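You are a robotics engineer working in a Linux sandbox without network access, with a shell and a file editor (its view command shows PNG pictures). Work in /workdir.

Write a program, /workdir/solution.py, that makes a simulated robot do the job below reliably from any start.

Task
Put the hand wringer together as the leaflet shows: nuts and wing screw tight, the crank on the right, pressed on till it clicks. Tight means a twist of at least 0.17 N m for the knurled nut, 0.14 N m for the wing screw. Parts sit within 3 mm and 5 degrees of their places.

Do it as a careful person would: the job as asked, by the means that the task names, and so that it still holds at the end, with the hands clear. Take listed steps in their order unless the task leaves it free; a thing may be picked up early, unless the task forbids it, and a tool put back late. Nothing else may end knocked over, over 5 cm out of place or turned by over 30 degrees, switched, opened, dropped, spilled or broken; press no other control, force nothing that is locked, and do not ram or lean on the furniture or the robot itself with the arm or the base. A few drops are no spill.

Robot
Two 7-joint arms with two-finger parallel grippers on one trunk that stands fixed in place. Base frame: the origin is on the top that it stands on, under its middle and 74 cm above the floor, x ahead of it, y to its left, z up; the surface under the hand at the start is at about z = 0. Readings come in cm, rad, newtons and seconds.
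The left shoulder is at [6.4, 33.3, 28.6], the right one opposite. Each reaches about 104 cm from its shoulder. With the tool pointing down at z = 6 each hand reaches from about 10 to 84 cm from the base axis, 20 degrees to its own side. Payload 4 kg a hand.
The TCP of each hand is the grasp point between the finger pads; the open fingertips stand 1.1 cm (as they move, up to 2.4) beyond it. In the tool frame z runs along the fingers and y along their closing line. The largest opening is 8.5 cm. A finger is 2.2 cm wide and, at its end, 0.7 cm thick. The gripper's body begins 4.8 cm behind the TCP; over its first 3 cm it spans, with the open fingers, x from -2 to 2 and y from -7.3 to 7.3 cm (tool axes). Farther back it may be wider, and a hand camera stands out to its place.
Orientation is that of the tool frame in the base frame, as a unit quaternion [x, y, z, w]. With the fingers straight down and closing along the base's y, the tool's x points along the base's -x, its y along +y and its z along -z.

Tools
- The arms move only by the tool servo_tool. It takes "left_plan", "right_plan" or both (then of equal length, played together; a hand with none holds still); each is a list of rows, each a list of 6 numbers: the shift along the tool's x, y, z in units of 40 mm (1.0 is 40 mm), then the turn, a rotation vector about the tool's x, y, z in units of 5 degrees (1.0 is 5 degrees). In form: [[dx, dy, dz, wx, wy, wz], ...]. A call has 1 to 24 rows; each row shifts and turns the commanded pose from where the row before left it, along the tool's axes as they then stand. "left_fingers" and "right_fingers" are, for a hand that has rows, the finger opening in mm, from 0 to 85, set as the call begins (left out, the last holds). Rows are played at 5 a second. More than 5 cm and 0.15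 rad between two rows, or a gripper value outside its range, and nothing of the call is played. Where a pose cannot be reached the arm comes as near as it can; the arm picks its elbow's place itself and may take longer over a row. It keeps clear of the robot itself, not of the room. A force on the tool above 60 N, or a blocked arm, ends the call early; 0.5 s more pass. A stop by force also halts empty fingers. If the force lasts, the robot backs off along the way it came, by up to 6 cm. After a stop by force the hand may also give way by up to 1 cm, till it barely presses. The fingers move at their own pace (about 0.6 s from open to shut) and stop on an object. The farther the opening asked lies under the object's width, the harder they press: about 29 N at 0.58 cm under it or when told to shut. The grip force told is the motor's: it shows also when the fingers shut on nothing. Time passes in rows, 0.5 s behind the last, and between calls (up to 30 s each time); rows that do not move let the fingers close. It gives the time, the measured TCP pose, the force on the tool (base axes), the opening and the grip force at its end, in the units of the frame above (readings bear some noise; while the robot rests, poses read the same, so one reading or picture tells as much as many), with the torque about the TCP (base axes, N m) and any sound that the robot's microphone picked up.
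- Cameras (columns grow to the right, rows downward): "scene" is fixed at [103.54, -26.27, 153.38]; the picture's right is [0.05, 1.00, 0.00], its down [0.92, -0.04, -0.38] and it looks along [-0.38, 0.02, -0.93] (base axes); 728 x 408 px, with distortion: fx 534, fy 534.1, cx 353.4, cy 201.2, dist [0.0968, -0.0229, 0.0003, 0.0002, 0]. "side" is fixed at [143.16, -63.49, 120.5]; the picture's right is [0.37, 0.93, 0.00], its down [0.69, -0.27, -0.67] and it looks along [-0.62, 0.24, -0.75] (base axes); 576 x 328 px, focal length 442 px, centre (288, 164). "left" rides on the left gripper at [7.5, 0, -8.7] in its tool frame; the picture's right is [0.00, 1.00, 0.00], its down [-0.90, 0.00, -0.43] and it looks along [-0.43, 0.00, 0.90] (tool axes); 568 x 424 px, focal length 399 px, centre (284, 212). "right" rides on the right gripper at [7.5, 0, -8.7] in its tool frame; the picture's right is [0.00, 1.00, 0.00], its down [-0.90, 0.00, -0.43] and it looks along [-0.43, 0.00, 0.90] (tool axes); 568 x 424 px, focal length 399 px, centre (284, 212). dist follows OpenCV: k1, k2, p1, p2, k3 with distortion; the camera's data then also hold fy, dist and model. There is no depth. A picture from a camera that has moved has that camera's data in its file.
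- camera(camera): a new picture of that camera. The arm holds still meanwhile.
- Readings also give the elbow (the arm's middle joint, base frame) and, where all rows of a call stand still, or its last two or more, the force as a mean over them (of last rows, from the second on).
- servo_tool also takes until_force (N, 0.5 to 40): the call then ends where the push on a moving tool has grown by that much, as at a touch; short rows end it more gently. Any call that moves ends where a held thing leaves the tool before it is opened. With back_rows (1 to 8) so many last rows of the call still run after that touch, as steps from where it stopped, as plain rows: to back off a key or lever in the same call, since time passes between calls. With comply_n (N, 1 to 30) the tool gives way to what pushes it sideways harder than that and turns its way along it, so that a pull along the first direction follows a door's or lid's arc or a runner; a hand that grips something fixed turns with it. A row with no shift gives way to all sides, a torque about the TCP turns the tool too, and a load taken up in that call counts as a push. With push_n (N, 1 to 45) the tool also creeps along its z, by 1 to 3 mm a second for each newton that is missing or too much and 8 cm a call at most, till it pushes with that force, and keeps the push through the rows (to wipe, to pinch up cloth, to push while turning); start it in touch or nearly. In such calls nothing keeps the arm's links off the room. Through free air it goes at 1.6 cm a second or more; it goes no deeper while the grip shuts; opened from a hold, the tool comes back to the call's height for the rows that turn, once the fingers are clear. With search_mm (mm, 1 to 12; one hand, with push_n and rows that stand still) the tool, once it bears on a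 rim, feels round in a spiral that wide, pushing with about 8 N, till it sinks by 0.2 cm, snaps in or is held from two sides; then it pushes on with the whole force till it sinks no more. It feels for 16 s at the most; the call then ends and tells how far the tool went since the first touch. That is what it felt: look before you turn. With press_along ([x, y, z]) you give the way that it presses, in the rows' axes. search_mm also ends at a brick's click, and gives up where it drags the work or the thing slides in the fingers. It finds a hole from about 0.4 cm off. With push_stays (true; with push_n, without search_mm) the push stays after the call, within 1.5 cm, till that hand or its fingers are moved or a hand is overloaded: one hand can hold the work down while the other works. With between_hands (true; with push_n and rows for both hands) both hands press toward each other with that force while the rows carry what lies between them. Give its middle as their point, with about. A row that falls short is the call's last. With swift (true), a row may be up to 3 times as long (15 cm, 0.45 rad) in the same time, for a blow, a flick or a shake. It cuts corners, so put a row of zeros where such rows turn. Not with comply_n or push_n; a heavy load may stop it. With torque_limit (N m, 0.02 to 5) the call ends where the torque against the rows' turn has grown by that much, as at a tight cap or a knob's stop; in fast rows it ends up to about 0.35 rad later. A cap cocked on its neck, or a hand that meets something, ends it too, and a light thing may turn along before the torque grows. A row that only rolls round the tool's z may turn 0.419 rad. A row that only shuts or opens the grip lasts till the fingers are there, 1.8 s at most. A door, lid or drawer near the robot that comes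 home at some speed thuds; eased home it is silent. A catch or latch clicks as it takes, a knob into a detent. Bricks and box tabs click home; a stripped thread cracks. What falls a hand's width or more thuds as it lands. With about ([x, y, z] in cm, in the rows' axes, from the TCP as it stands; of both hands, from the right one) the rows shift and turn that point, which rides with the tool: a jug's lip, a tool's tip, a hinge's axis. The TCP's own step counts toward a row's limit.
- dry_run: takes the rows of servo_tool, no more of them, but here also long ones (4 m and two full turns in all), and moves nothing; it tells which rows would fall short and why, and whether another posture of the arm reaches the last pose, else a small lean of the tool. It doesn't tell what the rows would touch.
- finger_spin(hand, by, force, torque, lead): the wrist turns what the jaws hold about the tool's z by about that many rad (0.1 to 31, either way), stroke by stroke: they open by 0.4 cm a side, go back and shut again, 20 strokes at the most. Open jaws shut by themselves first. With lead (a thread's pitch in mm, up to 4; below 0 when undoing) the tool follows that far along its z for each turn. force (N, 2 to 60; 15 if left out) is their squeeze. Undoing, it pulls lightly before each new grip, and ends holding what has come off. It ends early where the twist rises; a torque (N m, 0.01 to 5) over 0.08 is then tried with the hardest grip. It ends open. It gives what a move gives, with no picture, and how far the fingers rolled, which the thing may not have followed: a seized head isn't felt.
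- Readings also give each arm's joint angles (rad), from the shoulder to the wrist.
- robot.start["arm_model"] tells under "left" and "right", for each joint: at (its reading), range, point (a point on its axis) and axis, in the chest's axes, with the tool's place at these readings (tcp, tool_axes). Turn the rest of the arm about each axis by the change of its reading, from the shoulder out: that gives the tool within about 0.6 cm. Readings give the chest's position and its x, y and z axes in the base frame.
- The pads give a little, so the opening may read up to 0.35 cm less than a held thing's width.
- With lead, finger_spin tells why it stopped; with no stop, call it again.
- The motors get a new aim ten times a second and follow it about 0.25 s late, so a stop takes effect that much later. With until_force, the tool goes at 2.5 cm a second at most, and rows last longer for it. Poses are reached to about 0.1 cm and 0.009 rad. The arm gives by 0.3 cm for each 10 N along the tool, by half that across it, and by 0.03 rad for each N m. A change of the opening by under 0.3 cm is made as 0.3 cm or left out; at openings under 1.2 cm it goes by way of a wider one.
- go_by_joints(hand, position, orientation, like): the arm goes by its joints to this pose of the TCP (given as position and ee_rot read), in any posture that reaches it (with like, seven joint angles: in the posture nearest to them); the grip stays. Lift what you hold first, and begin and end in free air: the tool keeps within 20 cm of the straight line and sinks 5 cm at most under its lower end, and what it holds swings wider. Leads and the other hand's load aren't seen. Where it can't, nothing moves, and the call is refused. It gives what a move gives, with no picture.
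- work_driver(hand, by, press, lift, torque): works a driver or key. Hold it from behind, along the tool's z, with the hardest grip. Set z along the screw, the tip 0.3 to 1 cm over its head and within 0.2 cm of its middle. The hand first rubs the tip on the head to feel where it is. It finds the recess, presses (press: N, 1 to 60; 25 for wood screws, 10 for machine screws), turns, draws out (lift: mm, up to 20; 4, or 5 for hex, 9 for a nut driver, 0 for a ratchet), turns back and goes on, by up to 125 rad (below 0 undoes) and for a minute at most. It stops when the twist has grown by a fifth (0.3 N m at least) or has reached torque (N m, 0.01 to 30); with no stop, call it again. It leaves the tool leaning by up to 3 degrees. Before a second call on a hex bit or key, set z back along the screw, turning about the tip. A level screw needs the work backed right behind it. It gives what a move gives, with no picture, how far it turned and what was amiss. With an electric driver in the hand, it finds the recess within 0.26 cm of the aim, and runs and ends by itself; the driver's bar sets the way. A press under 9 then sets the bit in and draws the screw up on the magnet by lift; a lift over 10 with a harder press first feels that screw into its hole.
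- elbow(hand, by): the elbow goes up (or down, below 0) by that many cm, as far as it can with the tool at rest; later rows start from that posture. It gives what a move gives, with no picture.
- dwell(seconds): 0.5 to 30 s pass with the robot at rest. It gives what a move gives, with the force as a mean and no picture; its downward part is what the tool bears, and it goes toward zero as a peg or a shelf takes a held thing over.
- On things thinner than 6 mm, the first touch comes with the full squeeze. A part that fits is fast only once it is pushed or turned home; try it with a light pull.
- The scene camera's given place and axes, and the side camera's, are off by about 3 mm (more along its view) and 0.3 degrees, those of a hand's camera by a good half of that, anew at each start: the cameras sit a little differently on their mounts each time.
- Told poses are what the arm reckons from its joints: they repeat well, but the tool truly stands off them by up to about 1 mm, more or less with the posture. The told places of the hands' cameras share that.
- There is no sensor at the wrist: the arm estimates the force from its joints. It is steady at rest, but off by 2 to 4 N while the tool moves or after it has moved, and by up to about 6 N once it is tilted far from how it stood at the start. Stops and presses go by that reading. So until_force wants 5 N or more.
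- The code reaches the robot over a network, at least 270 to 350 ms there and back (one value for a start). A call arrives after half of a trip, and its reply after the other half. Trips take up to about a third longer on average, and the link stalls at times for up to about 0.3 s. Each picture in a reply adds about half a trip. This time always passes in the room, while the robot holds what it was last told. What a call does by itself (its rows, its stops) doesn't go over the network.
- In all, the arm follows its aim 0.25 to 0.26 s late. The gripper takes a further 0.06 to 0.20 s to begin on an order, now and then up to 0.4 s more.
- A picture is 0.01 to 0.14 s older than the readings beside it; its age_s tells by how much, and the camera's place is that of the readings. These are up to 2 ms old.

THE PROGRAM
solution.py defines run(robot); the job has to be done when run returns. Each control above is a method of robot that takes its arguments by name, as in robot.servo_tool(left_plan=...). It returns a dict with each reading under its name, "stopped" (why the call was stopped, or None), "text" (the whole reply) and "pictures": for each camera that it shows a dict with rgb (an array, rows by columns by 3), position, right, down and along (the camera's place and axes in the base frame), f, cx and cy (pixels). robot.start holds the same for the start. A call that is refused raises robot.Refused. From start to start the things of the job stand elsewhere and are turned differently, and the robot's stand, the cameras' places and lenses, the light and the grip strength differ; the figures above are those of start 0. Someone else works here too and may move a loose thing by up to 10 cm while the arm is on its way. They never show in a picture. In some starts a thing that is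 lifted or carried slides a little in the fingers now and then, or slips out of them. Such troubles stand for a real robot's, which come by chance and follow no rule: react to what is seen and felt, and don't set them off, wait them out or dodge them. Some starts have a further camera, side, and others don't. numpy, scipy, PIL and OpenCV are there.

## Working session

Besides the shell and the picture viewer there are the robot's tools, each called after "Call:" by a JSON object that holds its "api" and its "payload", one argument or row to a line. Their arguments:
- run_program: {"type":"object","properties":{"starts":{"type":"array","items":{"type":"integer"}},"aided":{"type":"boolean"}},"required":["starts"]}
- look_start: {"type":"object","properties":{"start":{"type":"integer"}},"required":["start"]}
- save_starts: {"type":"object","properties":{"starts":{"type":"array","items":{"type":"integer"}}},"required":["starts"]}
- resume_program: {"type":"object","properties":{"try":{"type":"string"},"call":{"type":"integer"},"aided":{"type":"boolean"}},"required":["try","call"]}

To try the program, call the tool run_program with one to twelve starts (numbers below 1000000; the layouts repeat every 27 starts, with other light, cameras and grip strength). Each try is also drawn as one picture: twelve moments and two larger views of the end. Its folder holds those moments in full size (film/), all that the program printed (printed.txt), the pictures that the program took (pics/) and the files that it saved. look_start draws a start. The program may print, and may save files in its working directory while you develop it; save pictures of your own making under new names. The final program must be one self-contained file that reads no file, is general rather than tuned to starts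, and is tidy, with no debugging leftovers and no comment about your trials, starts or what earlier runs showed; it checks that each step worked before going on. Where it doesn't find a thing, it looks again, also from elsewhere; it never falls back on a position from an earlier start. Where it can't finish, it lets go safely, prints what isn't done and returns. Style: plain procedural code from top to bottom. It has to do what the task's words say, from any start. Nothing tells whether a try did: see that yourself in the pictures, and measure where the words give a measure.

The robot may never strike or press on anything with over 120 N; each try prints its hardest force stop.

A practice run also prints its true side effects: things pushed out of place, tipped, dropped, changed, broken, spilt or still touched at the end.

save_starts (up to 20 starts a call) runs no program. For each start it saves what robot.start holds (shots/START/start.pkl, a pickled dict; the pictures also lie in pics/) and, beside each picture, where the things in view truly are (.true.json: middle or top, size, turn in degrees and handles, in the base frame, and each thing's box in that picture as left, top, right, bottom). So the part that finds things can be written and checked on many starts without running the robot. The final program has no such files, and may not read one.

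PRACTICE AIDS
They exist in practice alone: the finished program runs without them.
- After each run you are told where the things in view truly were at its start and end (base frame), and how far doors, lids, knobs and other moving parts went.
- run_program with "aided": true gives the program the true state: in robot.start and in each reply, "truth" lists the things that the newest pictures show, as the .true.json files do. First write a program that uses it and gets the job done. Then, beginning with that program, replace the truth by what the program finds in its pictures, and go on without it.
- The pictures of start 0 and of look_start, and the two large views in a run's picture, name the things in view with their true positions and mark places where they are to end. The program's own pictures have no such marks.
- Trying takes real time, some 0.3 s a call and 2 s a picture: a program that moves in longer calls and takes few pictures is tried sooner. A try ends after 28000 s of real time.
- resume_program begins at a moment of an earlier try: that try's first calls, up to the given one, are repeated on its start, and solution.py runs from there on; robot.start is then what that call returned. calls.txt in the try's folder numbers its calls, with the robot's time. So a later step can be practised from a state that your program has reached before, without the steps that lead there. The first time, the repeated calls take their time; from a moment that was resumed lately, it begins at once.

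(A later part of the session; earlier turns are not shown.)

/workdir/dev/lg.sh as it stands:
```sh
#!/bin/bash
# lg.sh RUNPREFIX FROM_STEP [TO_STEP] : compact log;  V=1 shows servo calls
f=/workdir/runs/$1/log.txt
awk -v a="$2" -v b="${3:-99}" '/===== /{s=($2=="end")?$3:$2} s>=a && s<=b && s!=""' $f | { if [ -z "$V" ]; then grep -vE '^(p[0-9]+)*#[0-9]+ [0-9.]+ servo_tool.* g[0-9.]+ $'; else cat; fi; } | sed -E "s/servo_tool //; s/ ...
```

Call:
{"api": "run_program", "payload": {
  "starts": [2,9,20,4]
}}

```text
start 2: the program ran to its end; ended at 795 s after 475 calls; force stops 2, the hardest at 72 N; side effects: none; picture: runs/015_start2/film.png
truly, at the start (base frame, cm): drip pan middle [30.6, 6.8, 0.8], turned 136.0 degrees; bearing block middle [19.5, -36.6, 2.8], turned 109.0 degrees; bearing block middle [16.1, -19.8, 2.8], turned 135.0 degrees; long roller middle [67.3, -40.2, 2.2], turned -135.0 degrees; short roller middle [42.6, -15.4, 2.2], turned -135.0 degrees; pressure block middle [27.0, -16.7, 1.5], turned 132.0 degrees; pressure block middle [19.8, -15.4, 1.5], turned 144.0 degrees; coil spring middle [11.3, -8.4, 1.1], turned 103.0 degrees; coil spring middle [15.5, -5.0, 1.1], turned 172.0 degrees; pressure bar middle [55.1, -11.1, 0.8], turned 135.0 degrees; thrust pad middle [27.9, -9.4, 0.5], turned 114.0 degrees; top bar middle [78.8, -38.6, 1.0], turned 134.0 degrees; feed board middle [68.9, -52.3, 0.6], turned 137.0 degrees; feed board middle [54.2, -54.3, 0.6], turned 147.0 degrees; knurled nut middle [7.5, -13.6, 0.8], turned 159.0 degrees; knurled nut middle [18.2, 5.7, 0.8], turned 157.0 degrees
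truly, at the end (base frame, cm): drip pan middle [39.6, -31.0, 6.3], turned -45.0 degrees; bearing block middle [48.8, -40.2, 10.7], turned 135.0 degrees; bearing block middle [30.4, -21.9, 10.7], turned 135.0 degrees; long roller middle [38.9, -30.4, 9.7], turned -135.0 degrees; short roller middle [39.6, -31.0, 13.3], turned -135.0 degrees; pressure block middle [30.4, -21.9, 15.2], turned 135.0 degrees; pressure block middle [48.7, -40.3, 15.2], turned 135.0 degrees; coil spring middle [56.3, -49.0, 0.8], turned 69.0 degrees; pressure bar middle [39.6, -31.1, 18.0], turned 135.0 degrees; thrust pad middle [39.6, -31.1, 18.8], turned 71.0 degrees; top bar middle [39.6, -31.1, 21.5], turned 135.0 degrees; feed board middle [68.9, -52.3, 0.6], turned 137.0 degrees; feed board middle [54.1, -54.4, 0.6], turned 148.0 degrees; knurled nut middle [7.5, -13.6, 0.8], turned 159.0 degrees; knurled nut middle [18.2, 5.7, 0.8], turned 157.0 degrees; wing screw middle [5.7, -7.1, 2.9], turned 135.0 degrees

start 9: the program ran to its end; ended at 318 s after 158 calls; force stops 0; side effects: none; picture: runs/015_start9/film.png
truly, at the start (base frame, cm): drip pan middle [30.0, 8.1, 0.8], turned 129.0 degrees; bearing block middle [22.2, -31.4, 2.8], turned 132.0 degrees; bearing block middle [10.0, -21.3, 2.8], turned 142.0 degrees; long roller middle [67.3, -40.2, 2.2], turned -135.0 degrees; short roller middle [42.6, -15.4, 2.2], turned -135.0 degrees; pressure block middle [17.8, -19.1, 1.5], turned 134.0 degrees; pressure block middle [18.5, -10.8, 1.5], turned 130.0 degrees; coil spring middle [12.8, -14.0, 1.1], turned 141.0 degrees; coil spring middle [10.0, -4.6, 1.1], turned 109.0 degrees; pressure bar middle [52.8, -11.0, 0.8], turned 142.0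 degrees; thrust pad middle [25.7, -12.5, 0.5], turned 140.0 degrees; top bar middle [75.5, -34.0, 1.0], turned 133.0 degrees; feed board middle [67.8, -53.5, 0.6], turned 140.0 degrees; feed board middle [56.4, -56.7, 0.6], turned 136.0 degrees; knurled nut middle [4.7, -24.9, 0.8], turned 113.0 degrees; knurled nut middle [18.8, 6.5, 0.8], turned 160.0 degrees
truly, at the end (base frame, cm): drip pan middle [39.6, -31.2, 6.3], turned -45.0 degrees; bearing block middle [22.2, -31.4, 2.8], turned 132.0 degrees; bearing block middle [39.2, -24.9, 8.1], turned 68.0 degrees; long roller middle [67.3, -40.2, 2.2], turned -135.0 degrees; short roller middle [42.6, -15.4, 2.2], turned -135.0 degrees; pressure block middle [17.8, -19.1, 1.5], turned 134.0 degrees; pressure block middle [18.5, -10.8, 1.5], turned 130.0 degrees; coil spring middle [12.8, -14.0, 1.1], turned 141.0 degrees; coil spring middle [10.0, -4.6, 1.1], turned 109.0 degrees; pressure bar middle [52.8, -11.0, 0.8], turned 142.0 degrees; thrust pad middle [25.7, -12.5, 0.5], turned 140.0 degrees; top bar middle [75.5, -34.0, 1.0], turned 133.0 degrees; feed board middle [67.8, -53.5, 0.6], turned 140.0 degrees; feed board middle [56.4, -56.7, 0.6], turned 136.0 degrees; knurled nut middle [4.7, -24.9, 0.8], turned 113.0 degrees; knurled nut middle [18.8, 6.5, 0.8], turned 160.0 degrees
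1 Stuck('the bearing block is nowhere to be seen')

start 20: the program ran to its end; ended at 687 s after 407 calls; force stops 1, the hardest at 65 N; side effects: none; picture: runs/015_start20/film.png
truly, at the start (base frame, cm): drip pan middle [29.4, 9.5, 0.8], turned 126.0 degrees; bearing block middle [23.7, -33.6, 2.8], turned 164.0 degrees; bearing block middle [17.3, -24.5, 2.8], turned 144.0 degrees; long roller middle [67.3, -40.2, 2.2], turned -135.0 degrees; short roller middle [42.6, -15.4, 2.2], turned -135.0 degrees; pressure block middle [25.3, -18.4, 1.5], turned 114.0 degrees; pressure block middle [16.3, -12.4, 1.5], turned 103.0 degrees; coil spring middle [13.1, -5.3, 1.1], turned 101.0 degrees; coil spring middle [4.6, -14.2, 1.1], turned 149.0 degrees; pressure bar middle [55.7, -14.9, 0.8], turned 136.0 degrees; thrust pad middle [27.5, -11.5, 0.5], turned 159.0 degrees; top bar middle [78.6, -37.0, 1.0], turned 136.0 degrees; feed board middle [66.3, -50.6, 0.6], turned 143.0 degrees; feed board middle [59.8, -57.5, 0.6], turned 131.0 degrees; knurled nut middle [6.8, -23.1, 0.8], turned 106.0 degrees; knurled nut middle [15.9, 3.8, 0.8], turned 127.0 degrees
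truly, at the end (base frame, cm): drip pan middle [39.6, -31.1, 6.3], turned -45.0 degrees; bearing block middle [30.4, -21.9, 10.7], turned 135.0 degrees; bearing block middle [48.8, -40.3, 10.7], turned 135.0 degrees; long roller middle [38.9, -30.4, 9.7], turned -135.0 degrees; short roller middle [39.6, -31.1, 13.3], turned -135.0 degrees; pressure block middle [30.4, -21.9, 15.3], turned 135.0 degrees; pressure block middle [48.8, -40.3, 15.2], turned 135.0 degrees; coil spring middle [48.3, -40.0, 17.0], turned 30.0 degrees; coil spring middle [19.1, -62.1, 0.8], turned 155.0 degrees; pressure bar middle [39.7, -31.1, 18.3], turned 135.0 degrees; thrust pad middle [39.7, -31.0, 19.1], turned 114.0 degrees; top bar middle [39.5, -31.1, 21.5], turned 135.0 degrees; feed board middle [66.3, -50.6, 0.6], turned 143.0 degrees; feed board middle [59.8, -57.5, 0.6], turned 131.0 degrees; knurled nut middle [6.8, -23.1, 0.8], turned 106.0 degrees; knurled nut middle [15.9, 3.8, 0.8], turned 127.0 degrees

start 4: the program ran to its end; ended at 752 s after 451 calls; force stops 0; side effects: none; picture: runs/015_start4/film.png
truly, at the start (base frame, cm): drip pan middle [36.5, 5.5, 0.8], turned 138.0 degrees; bearing block middle [20.7, -24.8, 2.8], turned 124.0 degrees; bearing block middle [13.1, -27.1, 2.8], turned 122.0 degrees; long roller middle [67.3, -40.2, 2.2], turned -135.0 degrees; short roller middle [42.6, -15.4, 2.2], turned -135.0 degrees; pressure block middle [23.9, -17.7, 1.5], turned 116.0 degrees; pressure block middle [15.7, -12.3, 1.5], turned 129.0 degrees; coil spring middle [19.0, -20.3, 1.1], turned 166.0 degrees; coil spring middle [12.0, -16.6, 1.1], turned 149.0 degrees; pressure bar middle [55.6, -17.8, 0.8], turned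 141.0 degrees; thrust pad middle [31.9, -11.6, 0.5], turned 115.0 degrees; top bar middle [78.8, -40.1, 1.0], turned 133.0 degrees; feed board middle [65.2, -47.7, 0.6], turned 134.0 degrees; feed board middle [44.3, -57.6, 0.6], turned 139.0 degrees; knurled nut middle [5.2, -24.4, 0.8], turned 150.0 degrees; knurled nut middle [20.2, 6.2, 0.8], turned 105.0 degrees
truly, at the end (base frame, cm): drip pan middle [39.6, -31.1, 6.3], turned -44.0 degrees; bearing block middle [30.4, -21.9, 10.7], turned 135.0 degrees; bearing block middle [48.8, -40.3, 10.7], turned -45.0 degrees; long roller middle [38.7, -30.3, 9.7], turned -135.0 degrees; short roller middle [39.6, -31.1, 13.3], turned -135.0 degrees; pressure block middle [30.4, -22.0, 15.2], turned 135.0 degrees; pressure block middle [48.8, -40.3, 15.3], turned 135.0 degrees; coil spring middle [53.5, -44.4, 0.8], turned -104.0 degrees; pressure bar middle [39.7, -31.2, 18.0], turned 135.0 degrees; thrust pad middle [39.6, -31.2, 18.8], turned 129.0 degrees; top bar middle [39.6, -31.0, 21.5], turned 135.0 degrees; feed board middle [65.2, -47.7, 0.6], turned 134.0 degrees; feed board middle [44.3, -57.6, 0.6], turned 139.0 degrees; knurled nut middle [5.2, -24.4, 0.8], turned 150.0 degrees; knurled nut middle [20.2, 6.2, 0.8], turned 105.0 degrees; wing screw middle [5.7, -7.1, 2.9], turned 135.0 degrees
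```

```bash
cd /workdir && C=170 dev/lg.sh 015_start20 5 | grep -v "check " | head -120
```

```text
===== 5 pressure block call 195 clock 354.2 cpu 43 wall 592
plan pressure block right 1.0 [29.5 3.02 2.8 ] [179.89 12.11 -121.93]
p205 in hand [0.92 0.88] [-0.04 -0. 0. -0. 0.72 -0. ]
entry 7.35 stop 1.8 top 8.12
p209 on frame right [0.88 0.18] [0.08 -0.06 0.07 -0.03 0.22 0.05]
 in hand [0.83 0.86] [0.01 -0. -0.04 -0. 0.08 -0. ]
 error [-0.01 0. 0.12 -0.03 0.37 -0.26]
 short 0.07
p211 on frame right [0.82 0.18] [0.09 -0.07 0.08 0.05 0.11 -0.02]
 in hand [0.68 0.23] [-0.15 -0. 0.25 -0. 0.82 -0. ]
 at [-12.97 0.11 15.37] [-0.64 0.3 0.1 ]
p214 on frame right [0.86 0.2 ] [0.07 -0.05 0.05 -0.02 0.22 0.04]
 sits pressure block 0.87 0.28 higher 0.85 [0.01 -0.04 -0. 0.01 -0.01 0.22] [-12.99 -0.04 13.85] [0.01 -0.01 0.22]
p217p218 on frame right [0.82 0.66] [0.04 -0.01 -0.05 0.09 0.1 0.08]
 sits pressure block 0.79 0.8 higher 0.44 [0.02 -0.03 0.02 -0.09 0.16 0.19] [-12.98 -0.03 13.87] [-0.09 0.16 0.19]
===== 6 pressure block call 218 clock 396.4 cpu 44 wall 652
relay pressure block
p227 in hand [0.89 0.96] [0. -0. -0.08 -0. -0.24 0. ]
p230 in hand [0.49 0.97] [-0.08 -0. 0.04 0. 0.23 -0. ]
plan pressure block right 0.0 [26. -18. 2.86] [180. 0. -90.]
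p242 in hand [0.92 0.9 ] [-0.03 0. 0.03 -0. -0.61 0. ]
entry 7.33 stop 1.35 top 8.11
p246 on frame right [0.85 0.38] [0.04 -0.03 0.11 -0.06 0.03 0.09]
 in hand [0.9 0.9] [0.01 -0. -0.08 -0. 0. 0. ]
 error [0.06 -0.02 0.04 0.14 -0.34 0.33]
 short 0.07
p248 on frame right [0.88 0.24] [0.09 -0.03 0.12 -0.02 0.08 0.02]
 in hand [0.87 0.23] [0.01 -0. 0.25 -0. 4.26 -0. ]
 at [13.05 -0.15 14.94] [-3.96 -0.21 0.02]
p251 on frame right [0.83 0.37] [0.08 -0.06 0.07 -0.05 0.08 0.04]
 sits pressure block 0.9 0.44 higher 0.65 [0.01 0. -0. -0.03 0.09 0.18] [13.01 0. 13.85] [-0.03 0.09 0.18]
p254p255 on frame right [0.84 0.28] [0.06 -0.03 0.05 0.14 0.12 0.02]
 sits pressure block 0.86 0.75 higher 0.46 [-0.02 -0.03 -0. -0.16 -0. 0.27] [12.98 -0.03 13.85] [-0.16 -0. 0.27]
===== 7 spring call 255 clock 455.9 cpu 46 wall 735
plan spring right 1.0 [37.39 0.27 3.35] [-179.95 12.13 -54.52]
p263 in hand [0.68 1. ] [-0.33 -0. 0.39 0. 7. 0. ]
entry 1.97 stop 0.0 top 6.34
p267 on frame right [0.91 0.2 ] [0.07 -0.05 0.05 -0.08 0.21 0.05]
 in hand [0.77 1. ] [-0.11 -0. 0.2 0. -5.28 0. ]
#269 483.3 {right: 15, until_force: 8} [-12.92 -0.98 22.79] [-179.82 13.59 -90.02] F[-0.7, -3.3, 2.5] w1.76 g21.7 stopped in row 13 (right hand): FORCE
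#270 484.7 {right: 5, until_force: 8} [-12.89 -0.97 22.79] [179.68 13.3 -90.08] F[-0.5, -2.8, 3.3] w1.76 g21.8 stopped in row 3 (right hand): FORCE
p271 on frame right [0.83 0.22] [0.07 -0.06 0.07 -0.02 0.23 0.01]
 in hand [0.82 0.79] [0.01 -0. -0.11 0. 1.57 -0. ]
 error [0.01 0. -1.4 -1.29 0.84 0.01]
#272 486.6 {right: 12, until_force: 7} [-12.88 -0.99 22.81] [179.7 13.4 -90.22] F[-0.4, -3.0, 3.6] w1.76 g21.7 stopped in row 3 (right hand): FORCE
#273 488.0 {right: 12, until_force: 7} [-12.88 -1. 22.82] [179.73 13.51 -90.33] F[-0.6, -2.9, 3.1] w1.76 g22.8 stopped in row 3 (right hand): FORCE
 short 3.58
p274 on frame right [0.85 0.21] [0.05 -0.06 0.04 -0.01 0.22 0. ]
 in hand [0.91 0.75] [0.27 -0. -0.29 0. 0.49 0. ]
 at [-12.89 -0.38 19.37] [1.47 -1.15 -150.28]
p277 on frame right [0.87 0.26] [0.06 -0.03 -0.01 -0.1 0.18 0.01]
 sits spring 0.12 0.14 higher 0.36 [-0.01 -0.01 0. 0.01 -0.01 -0. ] [-13. 0.01 15.63] [0.01 -0.01 -150. ]
p280p281 on frame right [0.83 0.65] [0.03 0.01 -0.06 0.09 0.11 0.11]
 sits spring 0.58 1.0 higher 0.7 [-0.04 -0. -0. -0.06 -0.01 0.01] [-12.97 0.02 15.63] [-0.06 -0.01 -149.99]
p284p285 on frame right [0.85 0.67] [0.03 0.01 -0.01 0.14 0.05 0.13]
 sits spring 0.46 1.0 higher 0.58 [-0.05 -0.05 -0. 0.14 -0.13 0. ] [-12.98 0.07 15.63] [0.14 -0.13 -150. ]
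p289p290 on frame right [0.85 0.5 ] [0.01 -0.07 -0. 0.04 0.08 0.01]
===== 8 spring call 290 clock 511.7 cpu 48 wall 809
plan spring right 1.0 [36.88 12.44 3.38] [-179.97 12.13 -61.61]
p299 in hand [0.74 1. ] [-0.57 -0. 0.73 0. 1.38 0. ]
entry 1.95 stop 0.0 top 6.33
p302 on frame right [0.89 0.23] [0.07 -0.08 0.14 -0.03 0.13 0. ]
 in hand [0.74 1. ] [-0.29 -0. 0.33 0. -2.1 0. ]
#304 537.5 {right: 15, until_force: 8} [13.11 -1.45 23.87] [179.87 11.09 -90.29] F[1.7, -0.8, 3.0] w1.66 g18.4 stopped in row 11 (right hand): FORCE
#305 538.8 {right: 7, until_force: 8} [13.1 -1.5 23.87] [179.87 11.09 -90.29] F[1.4, -1.5, 3.2] w1.66 g18.1 stopped in row 2 (right hand): FORCE
p306 on frame right [0.84 0.25] [0.08 -0.05 0.14 -0.02 0.14 0.07]
 in hand [0.79 0.91] [0.06 0. -0.09 -0. 1.03 -0. ]
 error [-0.04 -0.19 -1.96 -1.03 0.27 0.33]
p308 on frame right [0.8 0.24] [0.08 -0.04 0.08 0.03 0.15 0.01]
 in hand [0.5 0.56] [0.94 0. 0.06 -0. 0.45 -0. ]
 error [-0.23 -0.83 -0.82 -0.53 0.14 -0.29]
p310 on frame right [0.89 0.24] [0.09 -0.04 0.13 -0.02 0.13 0.05]
 in hand [0.53 0.56] [-0.04 0. 0.06 -0. -0.45 0. ]
 error [-0.25 -0.81 -0.69 -1.18 0.44 -0.43]
#312 546.1 {right: 10, until_force: 7} [13.09 -1.26 22.92] [179.82 10.51 -89.57] F[0.8, -0.9, 3.3] w1.66 g19.6 stops so far: 1, the hardest at 65 N | stopped in row 2 (ri
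#313 547.4 {right: 10, until_force: 7} [13.09 -1.26 22.92] [179.82 10.51 -89.57] F[1.4, -0.8, 2.4] w1.66 g19.2 stops so far: 1, the hardest at 65 N | stopped in row 3 (ri
 short 2.92
p314 on frame right [0.86 0.24] [0.1 -0.07 0.12 -0.03 0.14 0.05]
 in hand [0.56 0.56] [0.02 0. 0.09 -0. 0.05 0. ]
 at [13.07 -0.86 18.31] [1.62 -0.61 -164.54]
#315 549.8 {right: 3, right_fingers: 25.0} [13.09 -1.27 22.91] [179.88 10.98 -89.67] F[2.0, -0.4, 1.6] w2.56 g0.0 stops so far: 1, the hardest at 65 N
#316 551.8 {right: 6} [13.12 -1.27 27.96] [179.78 11.03 -89.68] F[1.5, -0.9, 1.8] w2.56 g0.1 stops so far: 1, the hardest at 65 N
p317 on frame right [0.88 0.31] [0.07 -0.07 0.09 -0.04 0.09 0.07]
 sits spring 0.08 0.23 higher 0.48 [-0.02 0. 0. -0. -0.03 -0. ] [13.02 0.01 15.63] [-0. -0.03 -165. ]
#319 555.5 {right: 9, right_fingers: 85.0} [14.69 1.77 25.73] [179.99 0.07 -135.13] F[1.2, -1.1, 0.1] w8.51 g0.2 stops so far: 1, the hardest at 65 N
p320p321 on frame right [0.82 0.29] [0.04 -0.04 0.1 0.1 0.1 -0. ]
 sits spring 0.24 0.89 higher 0.15 [0.02 0.08 -0.01 -0.12 0.04 -0. ] [13. -0.09 15.62] [-0.12 0.04 -165. ]
#323 561.1 {right: 16, right_fingers: 85.0} [9.16 3.72 24.33] [-180. -19.67 -45. ] F[0.3, -0.6, 0.1] w8.51 g0.0 stops so far: 1, the hardest at 65 N
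p324p325 on frame right [0.84 0.45] [0.04 -0.02 0.03 0.02 0.08 0.06]
 sits spring 0.4 1.0 higher 0.33 [-0.07 0.01 -0. -0.01 -0.03 -0.01] [13.06 0.01 15.63] [-0.01 -0.03 -165.01]
#327 566.3 {right: 14, right_fingers: 85.0} [8.54 -2.81 24.54] [-169.88 -17.63 14.08] F[1.8, -1.0, 0.8] w8.51 g0.0 stops so far: 1, the hardest at 65 N
p328p329 on frame right [0.86 0.5 ] [0.09 -0.02 0.09 0.05 -0.01 0.09]
===== 9 pressure bar call 329 clock 566.3 cpu 51 wall 887
plan pressure bar right 0.0 [0.05 -22.5 2.46] [179.87 -0.06 -177.83]
#331 573.6 {right: 24, right_fingers: 85.0} [1.08 -19.56 10.68] [178.71 2.54 -150.58] F[0.6, -0.1, 0.5] w8.51 g0.0 stops so far: 1, the hardest at 65 N
#332 575.4 {right: 5, right_fingers: 85.0} [-0.13 -22.4 8.38] [179.69 -0.22 -178.23] F[1.3, -0.8, 1.1] w8.51 g0.1 stops so far: 1, the hardest at 65 N
#334 577.3 {right: 3, right_fingers: 47.5} [-0.08 -22.55 4.99] [179.65 -0.12 -178.95] F[0.7, -0.9, 1.6] w4.8 g0.1 stops so far: 1, the hardest at 65 N
#335 579.4 {right: 6, until_force: 7} [-0.06 -22.45 2.44] [-179.94 -0.2 -179.46] F[0.4, -1.7, 2.6] w4.8 g0.0 stops so far: 1, the hardest at 65 N
#336 581.2 {right: 3, right_fingers: 26.500000000000004} [-0.06 -22.47 2.51] [-179.79 -0.27 -179.46] F[0.3, -2.0, 3.0] w3.39 g23.2 stops so far: 1, the hardest at 65 N
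#337 582.8 {right: 4} [-0.02 -22.46 6.42] [179.63 0.24 -178.95] F[1.7, 0.1, -1.6] w3.39 g23.1 stops so far: 1, the hardest at 65 N
p338 in hand [0.9 0.46] [0. 0. -0.05 -0. -0.73 0. ]
entry 3.36 stop 0.0 top 4.14
#340 587.8 {right: 15} [0.11 0.05 25.92] [-179.63 -0.94 179.56] F[0.4, -0.9, -1.1] w3.39 g23.1 stops so far: 1, the hardest at 65 N
#342 592.6 {left: 18, left_fingers: 85.0} [12.72 -15.53 45.07] [153.57 -37.65 174.33] F[0.5, 0.2, -3.1] w8.48 g0.1 stops so far: 1, the hardest at 65 N
p343#344 594.6 {right: 3} [0.01 0.01 23.7 ] [179.75 -0.95 -179.93] F[0.0, -1.1, -1.1] w3.39 g23.5 stops so far: 1, the hardest at 65 N
p345 on frame right [0.82 0.26] [0.02 -0.01 -0.03 0.08 0.02 0.07]
p346 on frame left [0.79 0.56] [0.06 0.02 -0.01 0.04 -0.04 -0.01]
 in hand [0.79 0.75] [-0.15 0. -0.03 0. 1.84 0. ]
 error [-0.09 -0.04 -0.05 -0.18 -1.83 0. ]
#347 597.3 {right: 3} [-0.13 -0. 23.65] [179.92 0.73 -179.93] F[1.2, 0.2, -2.7] w3.39 g23.5 stops so far: 1, the hardest at 65 N
p348 on frame right [0.85 0.27] [0.04 -0.01 -0. 0.09 0. 0.06]
p349 on frame left [0.81 0.56] [0.06 0.02 -0.01 0.05 -0.04 -0.01]
 in hand [0.84 0.73] [-0.04 0. 0.02 0. -0.29 -0. ]
 error [-0.05 -0.02 0.05 0.01 0.13 -0.01]
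#350 601.8 {right: 12, until_force: 7} [-0.23 -0.04 20.22] [179.95 0.37 -179.93] F[0.7, -1.3, 1.9] w3.39 g23.1 stops so far: 1, the hardest at 65 N
 short 0.06
p351 on frame right [0.87 0.25] [0.05 -0. -0.01 0.09 0. 0.07]
p352 on frame left [0.79 0.61] [0.06 0.02 -0.01 0.04 -0.04 -0.01]
 in hand [0.85 0.65] [-0.05 0. 0.09 -0. 3.25 0. ]
 at [-0.02 -0.03 17.61] [0.05 3.49 0.07]
```

View /workdir/runs/015_start20/film.png

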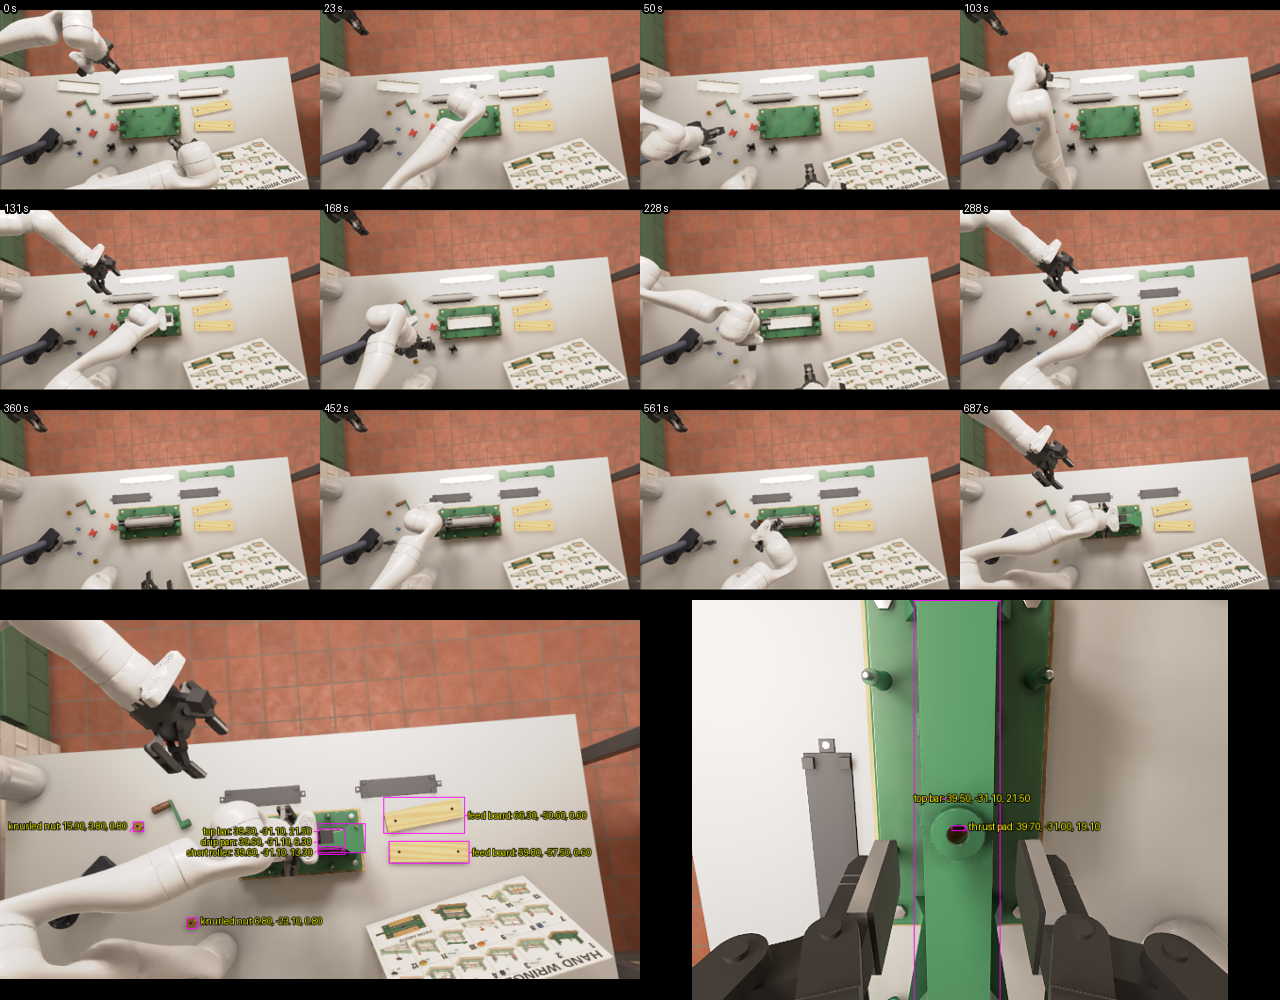

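```bash
cd /workdir && cat dev/show.py && python3 dev/show.py 015_start20 0.75 259 263 267 271 274 281 299 306 314 321 2>&1 | tail -3; ls runs/015_start20/v2[56]*.pkl
```

```text
from dv import *
import w
from w import *
# show.py RUN scale n n n : views with the state's bodies
run=[r for r in glob.glob('/workdir/runs/*') if os.path.basename(r).startswith(sys.argv[1])][0];sc=float(sys.argv[2]);out=[]
raw='raw' in sys.argv
for n in [int(a) for a in sys.argv[3:] if a.isdigit()]:
    v=loadview(w,run,n)
    im=overlay(w,v,[] if raw else bodies(),sc);cv2.putText(im,str(n),(5,20),0,.7,(0,255,255),2);out.append(im)
montage(out,min(len(out),3 if sc<1.3 else 2),'/workdir/v/a.png')
    p=pickle.load(open(f'{run}/v{n:03d}.pkl','rb'));s=p['state'];W=w.W
                  ~~~~^^^^^^^^^^^^^^^^^^^^^^^^^^^^
FileNotFoundError: [Errno 2] No such file or directory: '/workdir/runs/015_start20/v259.pkl'
runs/015_start20/v251.pkl
runs/015_start20/v254.pkl
runs/015_start20/v255.pkl
runs/015_start20/v258.pkl
runs/015_start20/v263.pkl
runs/015_start20/v267.pkl
```

```bash
cd /workdir && python3 dev/show.py 015_start20 0.85 258 263 267 271 274 281 299 306 314 2>&1 | tail -3
```

```text
(no output)
```

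View /workdir/v/a.png

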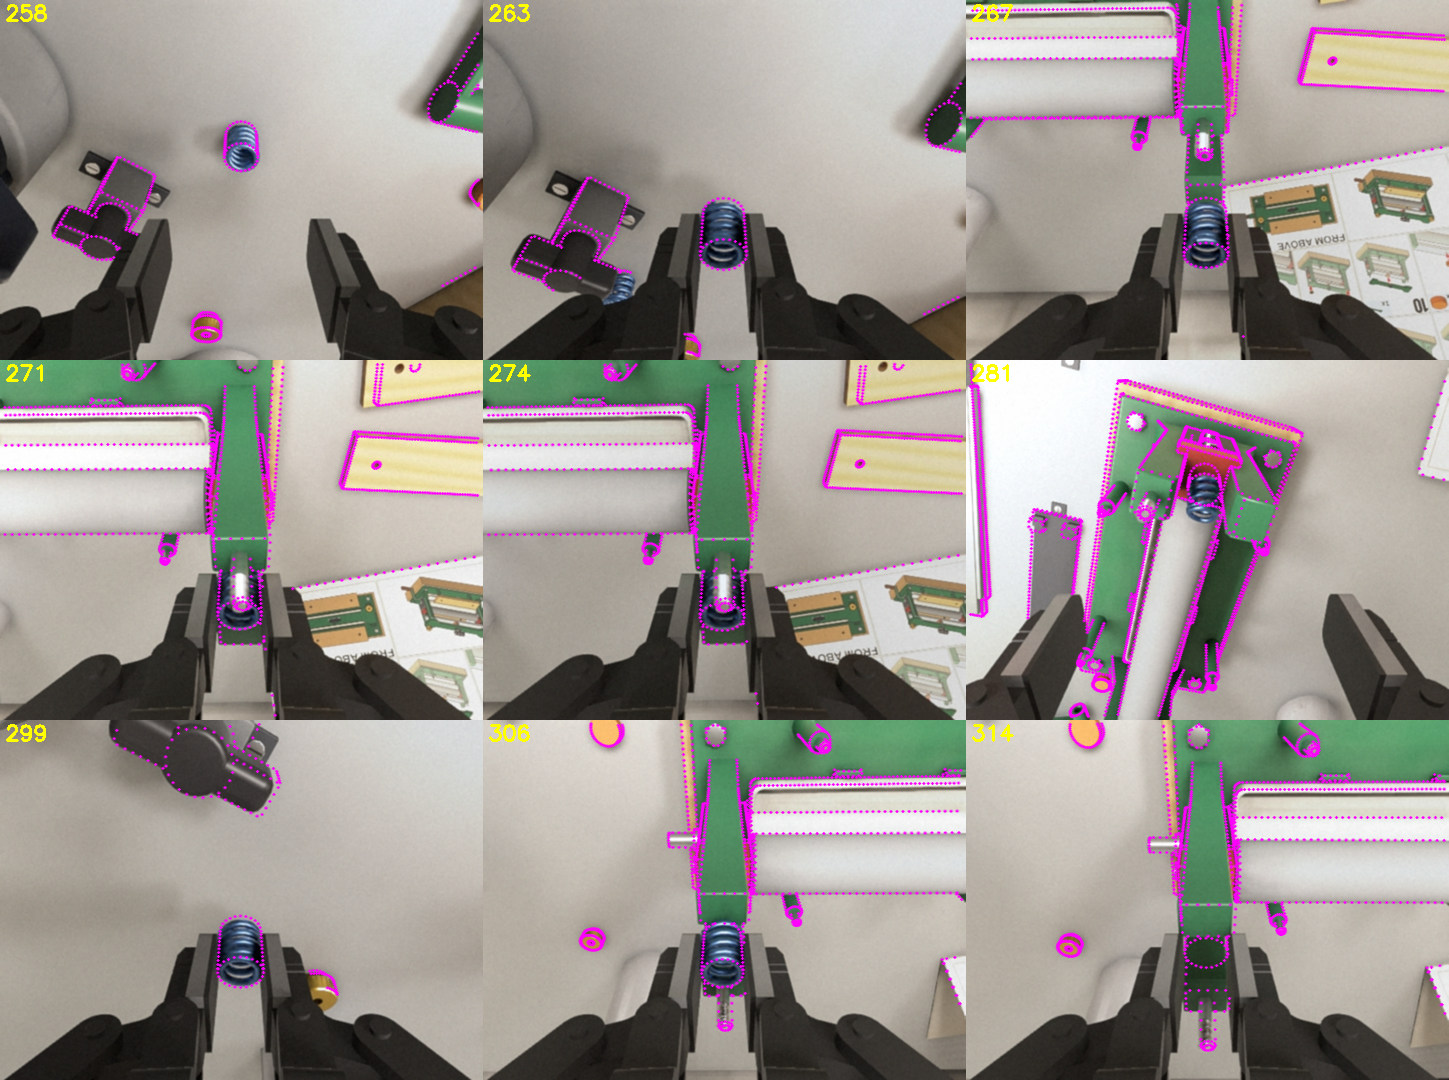

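```bash
cd /workdir && for s in 2 9 4 20; do echo "--- $s"; grep -E "=====|MISHAP|in hand|again|left the|Stuck" runs/015_start$s/log.txt | sed -E 's/^p[0-9p]+//; s/ +/ /g; s/-0\. /0 /g; s/ 0\. / 0 /g; s/call.*//' | cut -c1-110 | awk '/=====/{printf "\n%s %s %s:", $2,$3,$4; next} /in hand/{gsub(/[\[\]]/," "); printf " (%s|%s %s %s)", $3,$5,$7,$9; next} {printf "\n   %s\n", $0}'; echo; done
```

```text
--- 2

0 drip pan:
   #41 104.5 servo_tool {'right_plan': 4} [ 33.22 -20.41 6.31] [-179.91 0.19 0.03] F[1.0, -0.8, -0.6] w5.17 g1.6 

   MISHAP the drip pan has slipped out of the fingers

   again drip pan 12 0.0 None

   again drip pan 15 0.88 [ 33.02 -19.76 -0.07] [-0.12 0.1 -0.98]
 (0.81|0.01 0.15 1.41) (0.61|-0.31 0.05 -3.38) (0.72|0.12 -0.13 0.86) (0.76|-0.02 0.01 -0.77)
1 bearing block: (0.96|0.04 -0.05 -0.84) (0.91|-0.06 0.04 0.84) (0.64|0 0.01 0) (0.89|0.04 -0.09 -0.03)
2 bearing block: (0.97|0.02 0.01 0.24) (0.83|-0.02 0.08 0.12) (0.94|0.03 -0.08 -0.08) (0.91|-0.02 -0.03 0)
3 long roller: (0.88|0 0.04 -0.9) (0.78|-0.05 -0.19 1.47) (0.85|0 0.11 -0.46) (0.8|0.04 0.09 -0.41) (0.82|-0.02 0.01 0) (0.9|0 -0.08 0.07)
4 short roller: (0.95|-0.01 0.02 -1.06) (0.91|0.04 0.1 0.78) (0.96|0.05 -0.11 0) (0.91|-0.04 0.05 0.01) (0.64|0.1 -0.4 3.16)
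5 pressure block:
   #210 381.4 servo_tool {'right_plan': 4} [25.08 2.52 6.76] [179.99 12.22 -80.75] F[1.3, -0.2, 2.0] w2.24 g0.0 h

   MISHAP the pressure block has slipped out of the fingers

   again pressure block 12 0.0 None

   again pressure block 15 0.83 [26.82 2.28 -0.11] [-0.1 0.12 11.09]
 (0.84|0.01 -0.08 0.33) (0.92|-0.01 0.05 -1.18) (0.8|-0.02 -0.05 1.25) (0.82|0.03 0.06 -0.01) (0.83|0.06 -0.14 0.07)
6 pressure block: (0.9|0.01 -0.02 -0.11) (0.9|-0.05 0.09 -0.07) (0.85|0.02 0.02 -0.58) (0.82|0.05 -0.11 0.23) (0.84|0.02 0.07 -0.04) (0.98|0.02 -0.11 2.63)
7 spring : (0.74|-0.5 0.58 4.37) (0.86|0 0.15 -3.44) (0.8|-0.04 0.12 -0.99) (0.51|-0.33 -0.09 -0.12) (0.64|-0.12 -0.07 0.96) (0.64|-0.04 -0.03 1.75)
8 spring : (0.82|-0.39 0.55 3.29)
   #334 578.1 servo_tool {'right_plan': 11} [21.98 -3.36 24.05] [179.99 13.47 -77.39] F[1.1, 0.2, 1.6] w1.05 g0.1

   MISHAP the spring has slipped out of the fingers

   again spring 12 0.0 None

   again spring 15 0.47 [26.18 -0.86 -0.1 ] [ 0.01 -0.16 -133.45]

   again spring 28 0.56 [26.4 -1.04 -0.1 ] [ 0.04 -0.16 -142.01]

   #364 631.8 servo_tool {'right_plan': 4} [26.46 -1.47 6.28] [179.68 11.65 -82.22] F[1.2, -1.1, 0.9] w0.82 g0.0 

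   MISHAP the spring has slipped out of the fingers

   again spring 12 0.0 None

   again spring 15 0.64 [26.43 0.39 -0.1 ] [ 0.01 -0.16 -131.96]
 (0.6|0.36 -0.13 5.81) (0.62|0.22 0.13 6.12) (0.69|0.06 -0.37 2.32) (0.74|-0.12 -0.24 -3.8) (0.52|0.2 0.16 3.89) (0.72|0.03 0.09 5.78)
9 pressure bar: (0.94|0.07 0.12 -0.87) (0.85|-0.12 -0.21 0.86) (0.84|0 -0.03 0.06) (0.85|0.03 0.03 -0.77)
10 thrust pad: (0.92|-0.16 0.23 -3.33) (0.82|0.14 -0.27 8.21) (0.86|-0.03 0.06 0.09) (0.96|-0.06 0.15 -7.91)
11 top bar: (0.91|-0.11 0.25 -0.27) (0.62|0.05 -0.07 -0.84) (0.85|0.06 -0.12 1.12) (0.58|-0.05 0.06 -1.58)
end 12 :
--- 9

0 drip pan: (0.72|0.01 0.16 1.52) (0.61|-0.23 -0.03 -2.78) (0.66|-0.01 0.05 0.73) (0.76|0.02 -0.02 -0.44) (0.67|-0.02 -0.02 0.24)
1 bearing block: (0.87|-0.05 0.02 0.12)
   #114 255.6 servo_tool {'right_plan': 24} [-12.99 -0.73 34.11] [179.89 23.94 -90.04] F[0.1, 2.7, 0.5] w2.23 g0.

   MISHAP the bearing block has slipped out of the fingers

   again bearing block 12 0.0 None

   again bearing block 15 0.05 [ -1.98 -10.63 0 ] [-0.07 0.04 -4.2 ]

   again bearing block 28 0.09 [ 9.39 9.5 -0.03] [-0.02 0.07 37.74]

   again bearing block 80 0.28 [65.06 6.78 -0.07] [-0.07 0.04 -5.22]

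    find_again(thing, [])

    File "solution.py", line 936, in find_again

    raise Stuck(f'the {thing.name} is nowhere to be seen')

   <run_path>.Stuck: the bearing block is nowhere to be seen

--- 4

0 drip pan: (0.86|0.03 0.21 3.33) (0.66|-0.13 -0.02 -5.67) (0.74|-0.02 -0.08 -0.08) (0.78|-0.02 -0.09 0.06) (0.8|-0.02 0.09 -1.51)
1 bearing block: (0.89|0.03 0.03 -0.83) (0.94|0.01 -0.01 0.76) (0.93|-0.04 0.07 0.18) (0.91|0.11 -0.18 -0.33) (0.92|-0.02 -0.05 -0.02) (0.95|-0.05 0.17 0.5) (0.88|0.02 -0.17 1.53)
2 bearing block: (0.95|-0.08 0.13 0.52) (0.92|-0.03 -0.04 0.04) (0.92|0.04 -0.02 -0.01) (0.94|0.02 -0.02 0.16)
3 long roller: (0.81|0 0.05 -1.16) (0.63|0.04 -0.39 2.79) (0.56|0.08 0.82 -3.2) (0.78|-0.02 -0.35 1.53) (0.71|0 0.01 -0.06) (0.76|-0.01 -0.04 -0.46)
4 short roller: (0.89|-0.21 0.4 -0.66) (0.86|0.22 -0.24 0.31) (0.91|0.09 -0.1 -0.12) (0.89|-0.02 -0.02 -0.03) (0.7|0.04 -0.1 1.39)
5 pressure block: (0.88|0.04 -0.09 0.25) (0.91|-0.01 0.06 0.07) (0.91|-0.06 0.03 -0.2) (0.86|0.07 -0.16 0.73)
6 pressure block: (0.94|-0.1 0.12 0.37) (0.96|0.01 -0.01 0.02) (0.93|-0.06 -0.06 0.03) (1.|0.04 0.1 1.35)
7 spring :
   again spring 12 0.68 [25.64 14.13 -0.07] [ -0.01 -0.09 -134.67]

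   MISHAP something has been moved near the spring

   again spring 12 0.68 [24.19 15.82 -0.07] [ 0.01 -0.09 -143.53]

   MISHAP something has been moved near the spring
 (0.74|-0.14 0.22 4.7) (0.86|-0.07 0.09 0.6) (0.83|-0.03 0. -0.84) (0.89|-0.07 0.08 0.74) (0.79|0.1 -0.09 -0.35) (0.83|-0.05 0.01 -1.23)
8 spring : (0.82|-0.44 0.5 5.28) (0.89|0.08 0.13 -2.78) (0.86|-0.08 0. 0.72) (0.84|0.11 -0.09 0.01) (0.89|-0.04 0 0.99) (0.7|-0.1 0.14 1.17)
9 pressure bar: (0.88|0.57 0.05 -3.38) (0.75|0.09 -0.09 1.54) (0.74|0.03 -0.06 0.05) (0.62|0 -0.01 -6.69)
10 thrust pad: (0.95|0.04 -0.09 -2.54) (0.95|-0.01 0.02 7.22) (0.96|0 0.03 -6.73) (0.92|-0.04 0.37 6.61) (0.96|0.04 -0.32 -7.03) (0.75|0.41 -0.63 9.38)
11 top bar: (0.88|-0.02 0.2 -0.56) (0.88|0.05 -0.14 0.58) (0.89|-0.02 -0.01 0.07) (0.87|0.01 -0.03 -0.04) (0.82|0.04 -0.01 0.31)
end 12 :
--- 20

0 drip pan:
   again drip pan 12 0.59 [ 30.5 -23.22 -0.08] [ 0.12 0.06 -11.94]

   MISHAP something has been moved near the drip pan
 (0.65|-0.02 -0.15 2.8) (0.6|-0.08 0.22 -4.49) (0.61|-0.18 0.03 4.24) (0.59|0.1 -0.02 -0.13) (0.61|0.02 -0.18 -3.08) (0.69|-0.12 0.19 1.13)
1 bearing block: (0.89|-0.02 0.03 0.1) (0.87|-0.03 0 0.1) (0.84|0.11 -0.24 -1.26)
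2 bearing block: (0.63|-0.18 0.19 0.94) (0.88|0.09 -0.03 -0.66) (0.92|0.02 -0.09 0) (0.84|-0.22 0.25 -1.64)
3 long roller: (0.54|-0.01 -0.2 0.78) (0.81|-0.06 0.13 -0.33) (0.78|0.07 0.08 -0.42) (0.84|-0.04 -0.06 0.14) (0.78|0.04 0.03 -0.14) (0.89|-0.05 0.01 0.28)
4 short roller: (0.98|-0.01 0.02 -0.4) (0.84|-0.1 0.15 0.25) (0.92|0.01 -0.16 0.16) (0.9|0.03 0 -0.13) (0.62|0.06 -0.18 1.56)
5 pressure block: (0.92|-0.04 0 0.72) (0.83|0.01 -0.04 0.08) (0.68|-0.15 0.25 0.82)
6 pressure block: (0.89|0 -0.08 -0.24) (0.49|-0.08 0.04 0.23) (0.92|-0.03 0.03 -0.61) (0.9|0.01 -0.08 0) (0.87|0.01 0.25 4.26)
7 spring : (0.68|-0.33 0.39 7.) (0.77|-0.11 0.2 -5.28) (0.82|0.01 -0.11 1.57) (0.91|0.27 -0.29 0.49)
8 spring : (0.74|-0.57 0.73 1.38) (0.74|-0.29 0.33 -2.1) (0.79|0.06 -0.09 1.03) (0.5|0.94 0.06 0.45) (0.53|-0.04 0.06 -0.45) (0.56|0.02 0.09 0.05)
9 pressure bar: (0.9|0 -0.05 -0.73) (0.79|-0.15 -0.03 1.84) (0.84|-0.04 0.02 -0.29) (0.85|-0.05 0.09 3.25)
10 thrust pad: (0.88|-0.2 0.26 -3.13) (0.9|0.15 -0.39 7.36) (0.89|0.03 0 0.13) (0.86|0.02 -0.02 0.27)
11 top bar: (0.78|-0.07 -0.04 -3.62) (0.84|0.1 -0.08 3.3) (0.84|0 0.05 0.26) (0.87|-0.02 0.01 0.02) (0.81|0.04 -0.07 -0.21)
end 12 :
```

```bash
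cd /workdir && V=1 C=210 dev/lg.sh 015_start9 1 | head -60
```

```text
===== 1 bearing block call 101 clock 225.7 cpu 42 wall 352
plan bearing block right 2.0 [28.14 13.47 6.51] [179.95 23.94 -83.26]
#103 232.1 {left: 18} [37.97 -39.52 38.03] [-179.93 -0.3 -150.02] F[0.9, 0.3, 1.8] w8.52 g0.1 
#105 238.3 {right: 24, right_fingers: 64.0} [27.84 12.13 28.15] [179.6 22.7 -88.3] F[1.5, 1.5, 0.6] w6.31 g0.0 
#106 240.6 {right: 7, right_fingers: 64.0} [28.16 13.39 12.69] [-179.58 24.23 -83.33] F[0.0, 0.7, 1.2] w6.31 g0.0 
p107 check pressure block 0.0 0.0 [-0.19 -0.11 0. 0. -0. 0.75]
 check spring 0.0 0.0 [0. 0. 0. 0. 0. 0.]
 check knurled nut 0.93 0.55 [0.29 0.01 -0. 0. -0. 0.03]
 check bearing block 0.88 0.72 [-0.29 -0.1 -0. 0.01 -0. 0.64]
#108 242.8 {right: 3, right_fingers: 43.0} [27.91 13.39 9. ] [179.74 24.01 -82.32] F[-0.5, 1.2, 2.6] w4.32 g0.0 
#109 244.9 {right: 6, until_force: 7} [27.85 13.35 6.48] [179.72 23.94 -82.9 ] F[-0.4, 1.2, 3.5] w4.32 g0.2 
#110 247.1 {right: 3, right_fingers: 22.0} [27.86 13.34 6.5 ] [179.78 23.79 -82.88] F[-0.3, 1.2, 3.5] w2.92 g35.6 
#111 248.8 {right: 4} [27.88 13.27 10.48] [-179.66 24.06 -82.71] F[0.3, 1.9, -0.8] w2.92 g36.3 
p112 in hand [0.87 0.69] [-0.05 0. 0.02 0. 0.12 -0. ]
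entry 13.34 stop 4.05 top 14.11
#114 255.6 {right: 24} [-12.99 -0.73 34.11] [179.89 23.94 -90.04] F[0.1, 2.7, 0.5] w2.23 g0.1 heard: thud | stopped in row 24 (right hand): the held thing left the tool; the commanded pose is now the measured o
MISHAP the bearing block has slipped out of the fingers
again bearing block 12 0.0 None
#116 259.5 {right: 11, right_fingers: 85.0} [-14.58 -1.58 26.97] [-179.87 0.15 -134.96] F[0.2, 0.8, 1.8] w8.52 g0.1 
p117again bearing block 15 0.05 [-1.98 -10.63 0. ] [-0.07 0.04 -4.2 ]
#119 262.8 {right: 5, right_fingers: 85.0} [-25.57 -11.2 26.89] [179.87 -0.04 -104.8 ] F[-0.1, 1.6, 2.2] w8.52 g0.0 
p120#122 266.1 {right: 5, right_fingers: 85.0} [-23.43 4.69 26.94] [179.81 -0.26 -104.94] F[1.5, 1.7, 1.9] w8.52 g0.1 
p123#125 270.0 {right: 8, right_fingers: 85.0} [-0.45 -11.25 27.01] [-179.74 0.03 -75.12] F[0.6, 0.3, 1.4] w8.52 g0.0 
p126#128 273.4 {right: 6, right_fingers: 85.0} [-0.36 6.86 26.83] [179.73 -0.19 -75.12] F[1.8, 2.0, 0.9] w8.52 g0.0 
p129again bearing block 28 0.09 [9.39 9.5 -0.03] [-0.02 0.07 37.74]
#131 277.5 {right: 5, right_fingers: 85.0} [1.66 -1.65 26.98] [179.93 0.15 -44.64] F[-1.4, -0.3, 0.5] w8.52 g0.1 
p132#134 280.7 {right: 5, right_fingers: 85.0} [1.86 9.08 26.88] [-179.91 -0.27 -75.47] F[0.6, 1.8, 0.5] w8.52 g0.1 
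p135#137 284.9 {right: 9, right_fingers: 85.0} [-28.08 2.31 26.96] [179.84 0.01 -74.7 ] F[-1.3, 1.5, 1.7] w8.52 g0.1 
p138#140 288.7 {right: 9, right_fingers: 85.0} [-27.66 -17.62 26.87] [-179.72 0.1 -14.86] F[-0.9, 0.4, 1.4] w8.52 g0.1 
p141#143 292.7 {right: 9, right_fingers: 85.0} [0.67 -21.18 27. ] [179.97 -0.46 -74.86] F[0.9, 1.3, 1.2] w8.52 g0.1 
p144#146 296.9 {right: 9, right_fingers: 85.0} [30.61 -21.25 26.91] [179.94 -0.05 -74.96] F[1.0, 0.0, 0.4] w8.52 g0.0 
p147#149 302.9 {right: 20} [-6.41 22.63 42. ] [-179.9 -0.15 -174.95] F[0.2, 1.6, 0.4] w8.52 g0.1 
#151 308.1 {left: 18, left_fingers: 85.0} [32.61 2.29 26.94] [-179.98 0.07 74.83] F[1.7, -0.3, 2.3] w8.52 g0.0 
p152#154 312.0 {left: 8, left_fingers: 85.0} [26.36 9.73 25.76] [162.77 -9.58 106.71] F[0.6, 0.1, 2.2] w8.52 g0.0 
p155#157 317.3 {left: 16, left_fingers: 85.0} [15.74 11.38 26.99] [179.69 -0.04 -165.09] F[1.3, 0.5, 2.7] w8.52 g0.0 
p158again bearing block 80 0.28 [65.06 6.78 -0.07] [-0.07 0.04 -5.22]
CRASH File "solution.py", line 1238, in attempt
 regroup()
 ~~~~~~~^^
 File "solution.py", line 1228, in regroup
 find_again(thing, [])
 ~~~~~~~~~~^^^^^^^^^^^
 File "solution.py", line 936, in find_again
 raise Stuck(fthe {thing.name} is nowhere to be seen)
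<run_path>.Stuck: the bearing block is nowhere to be seen
```

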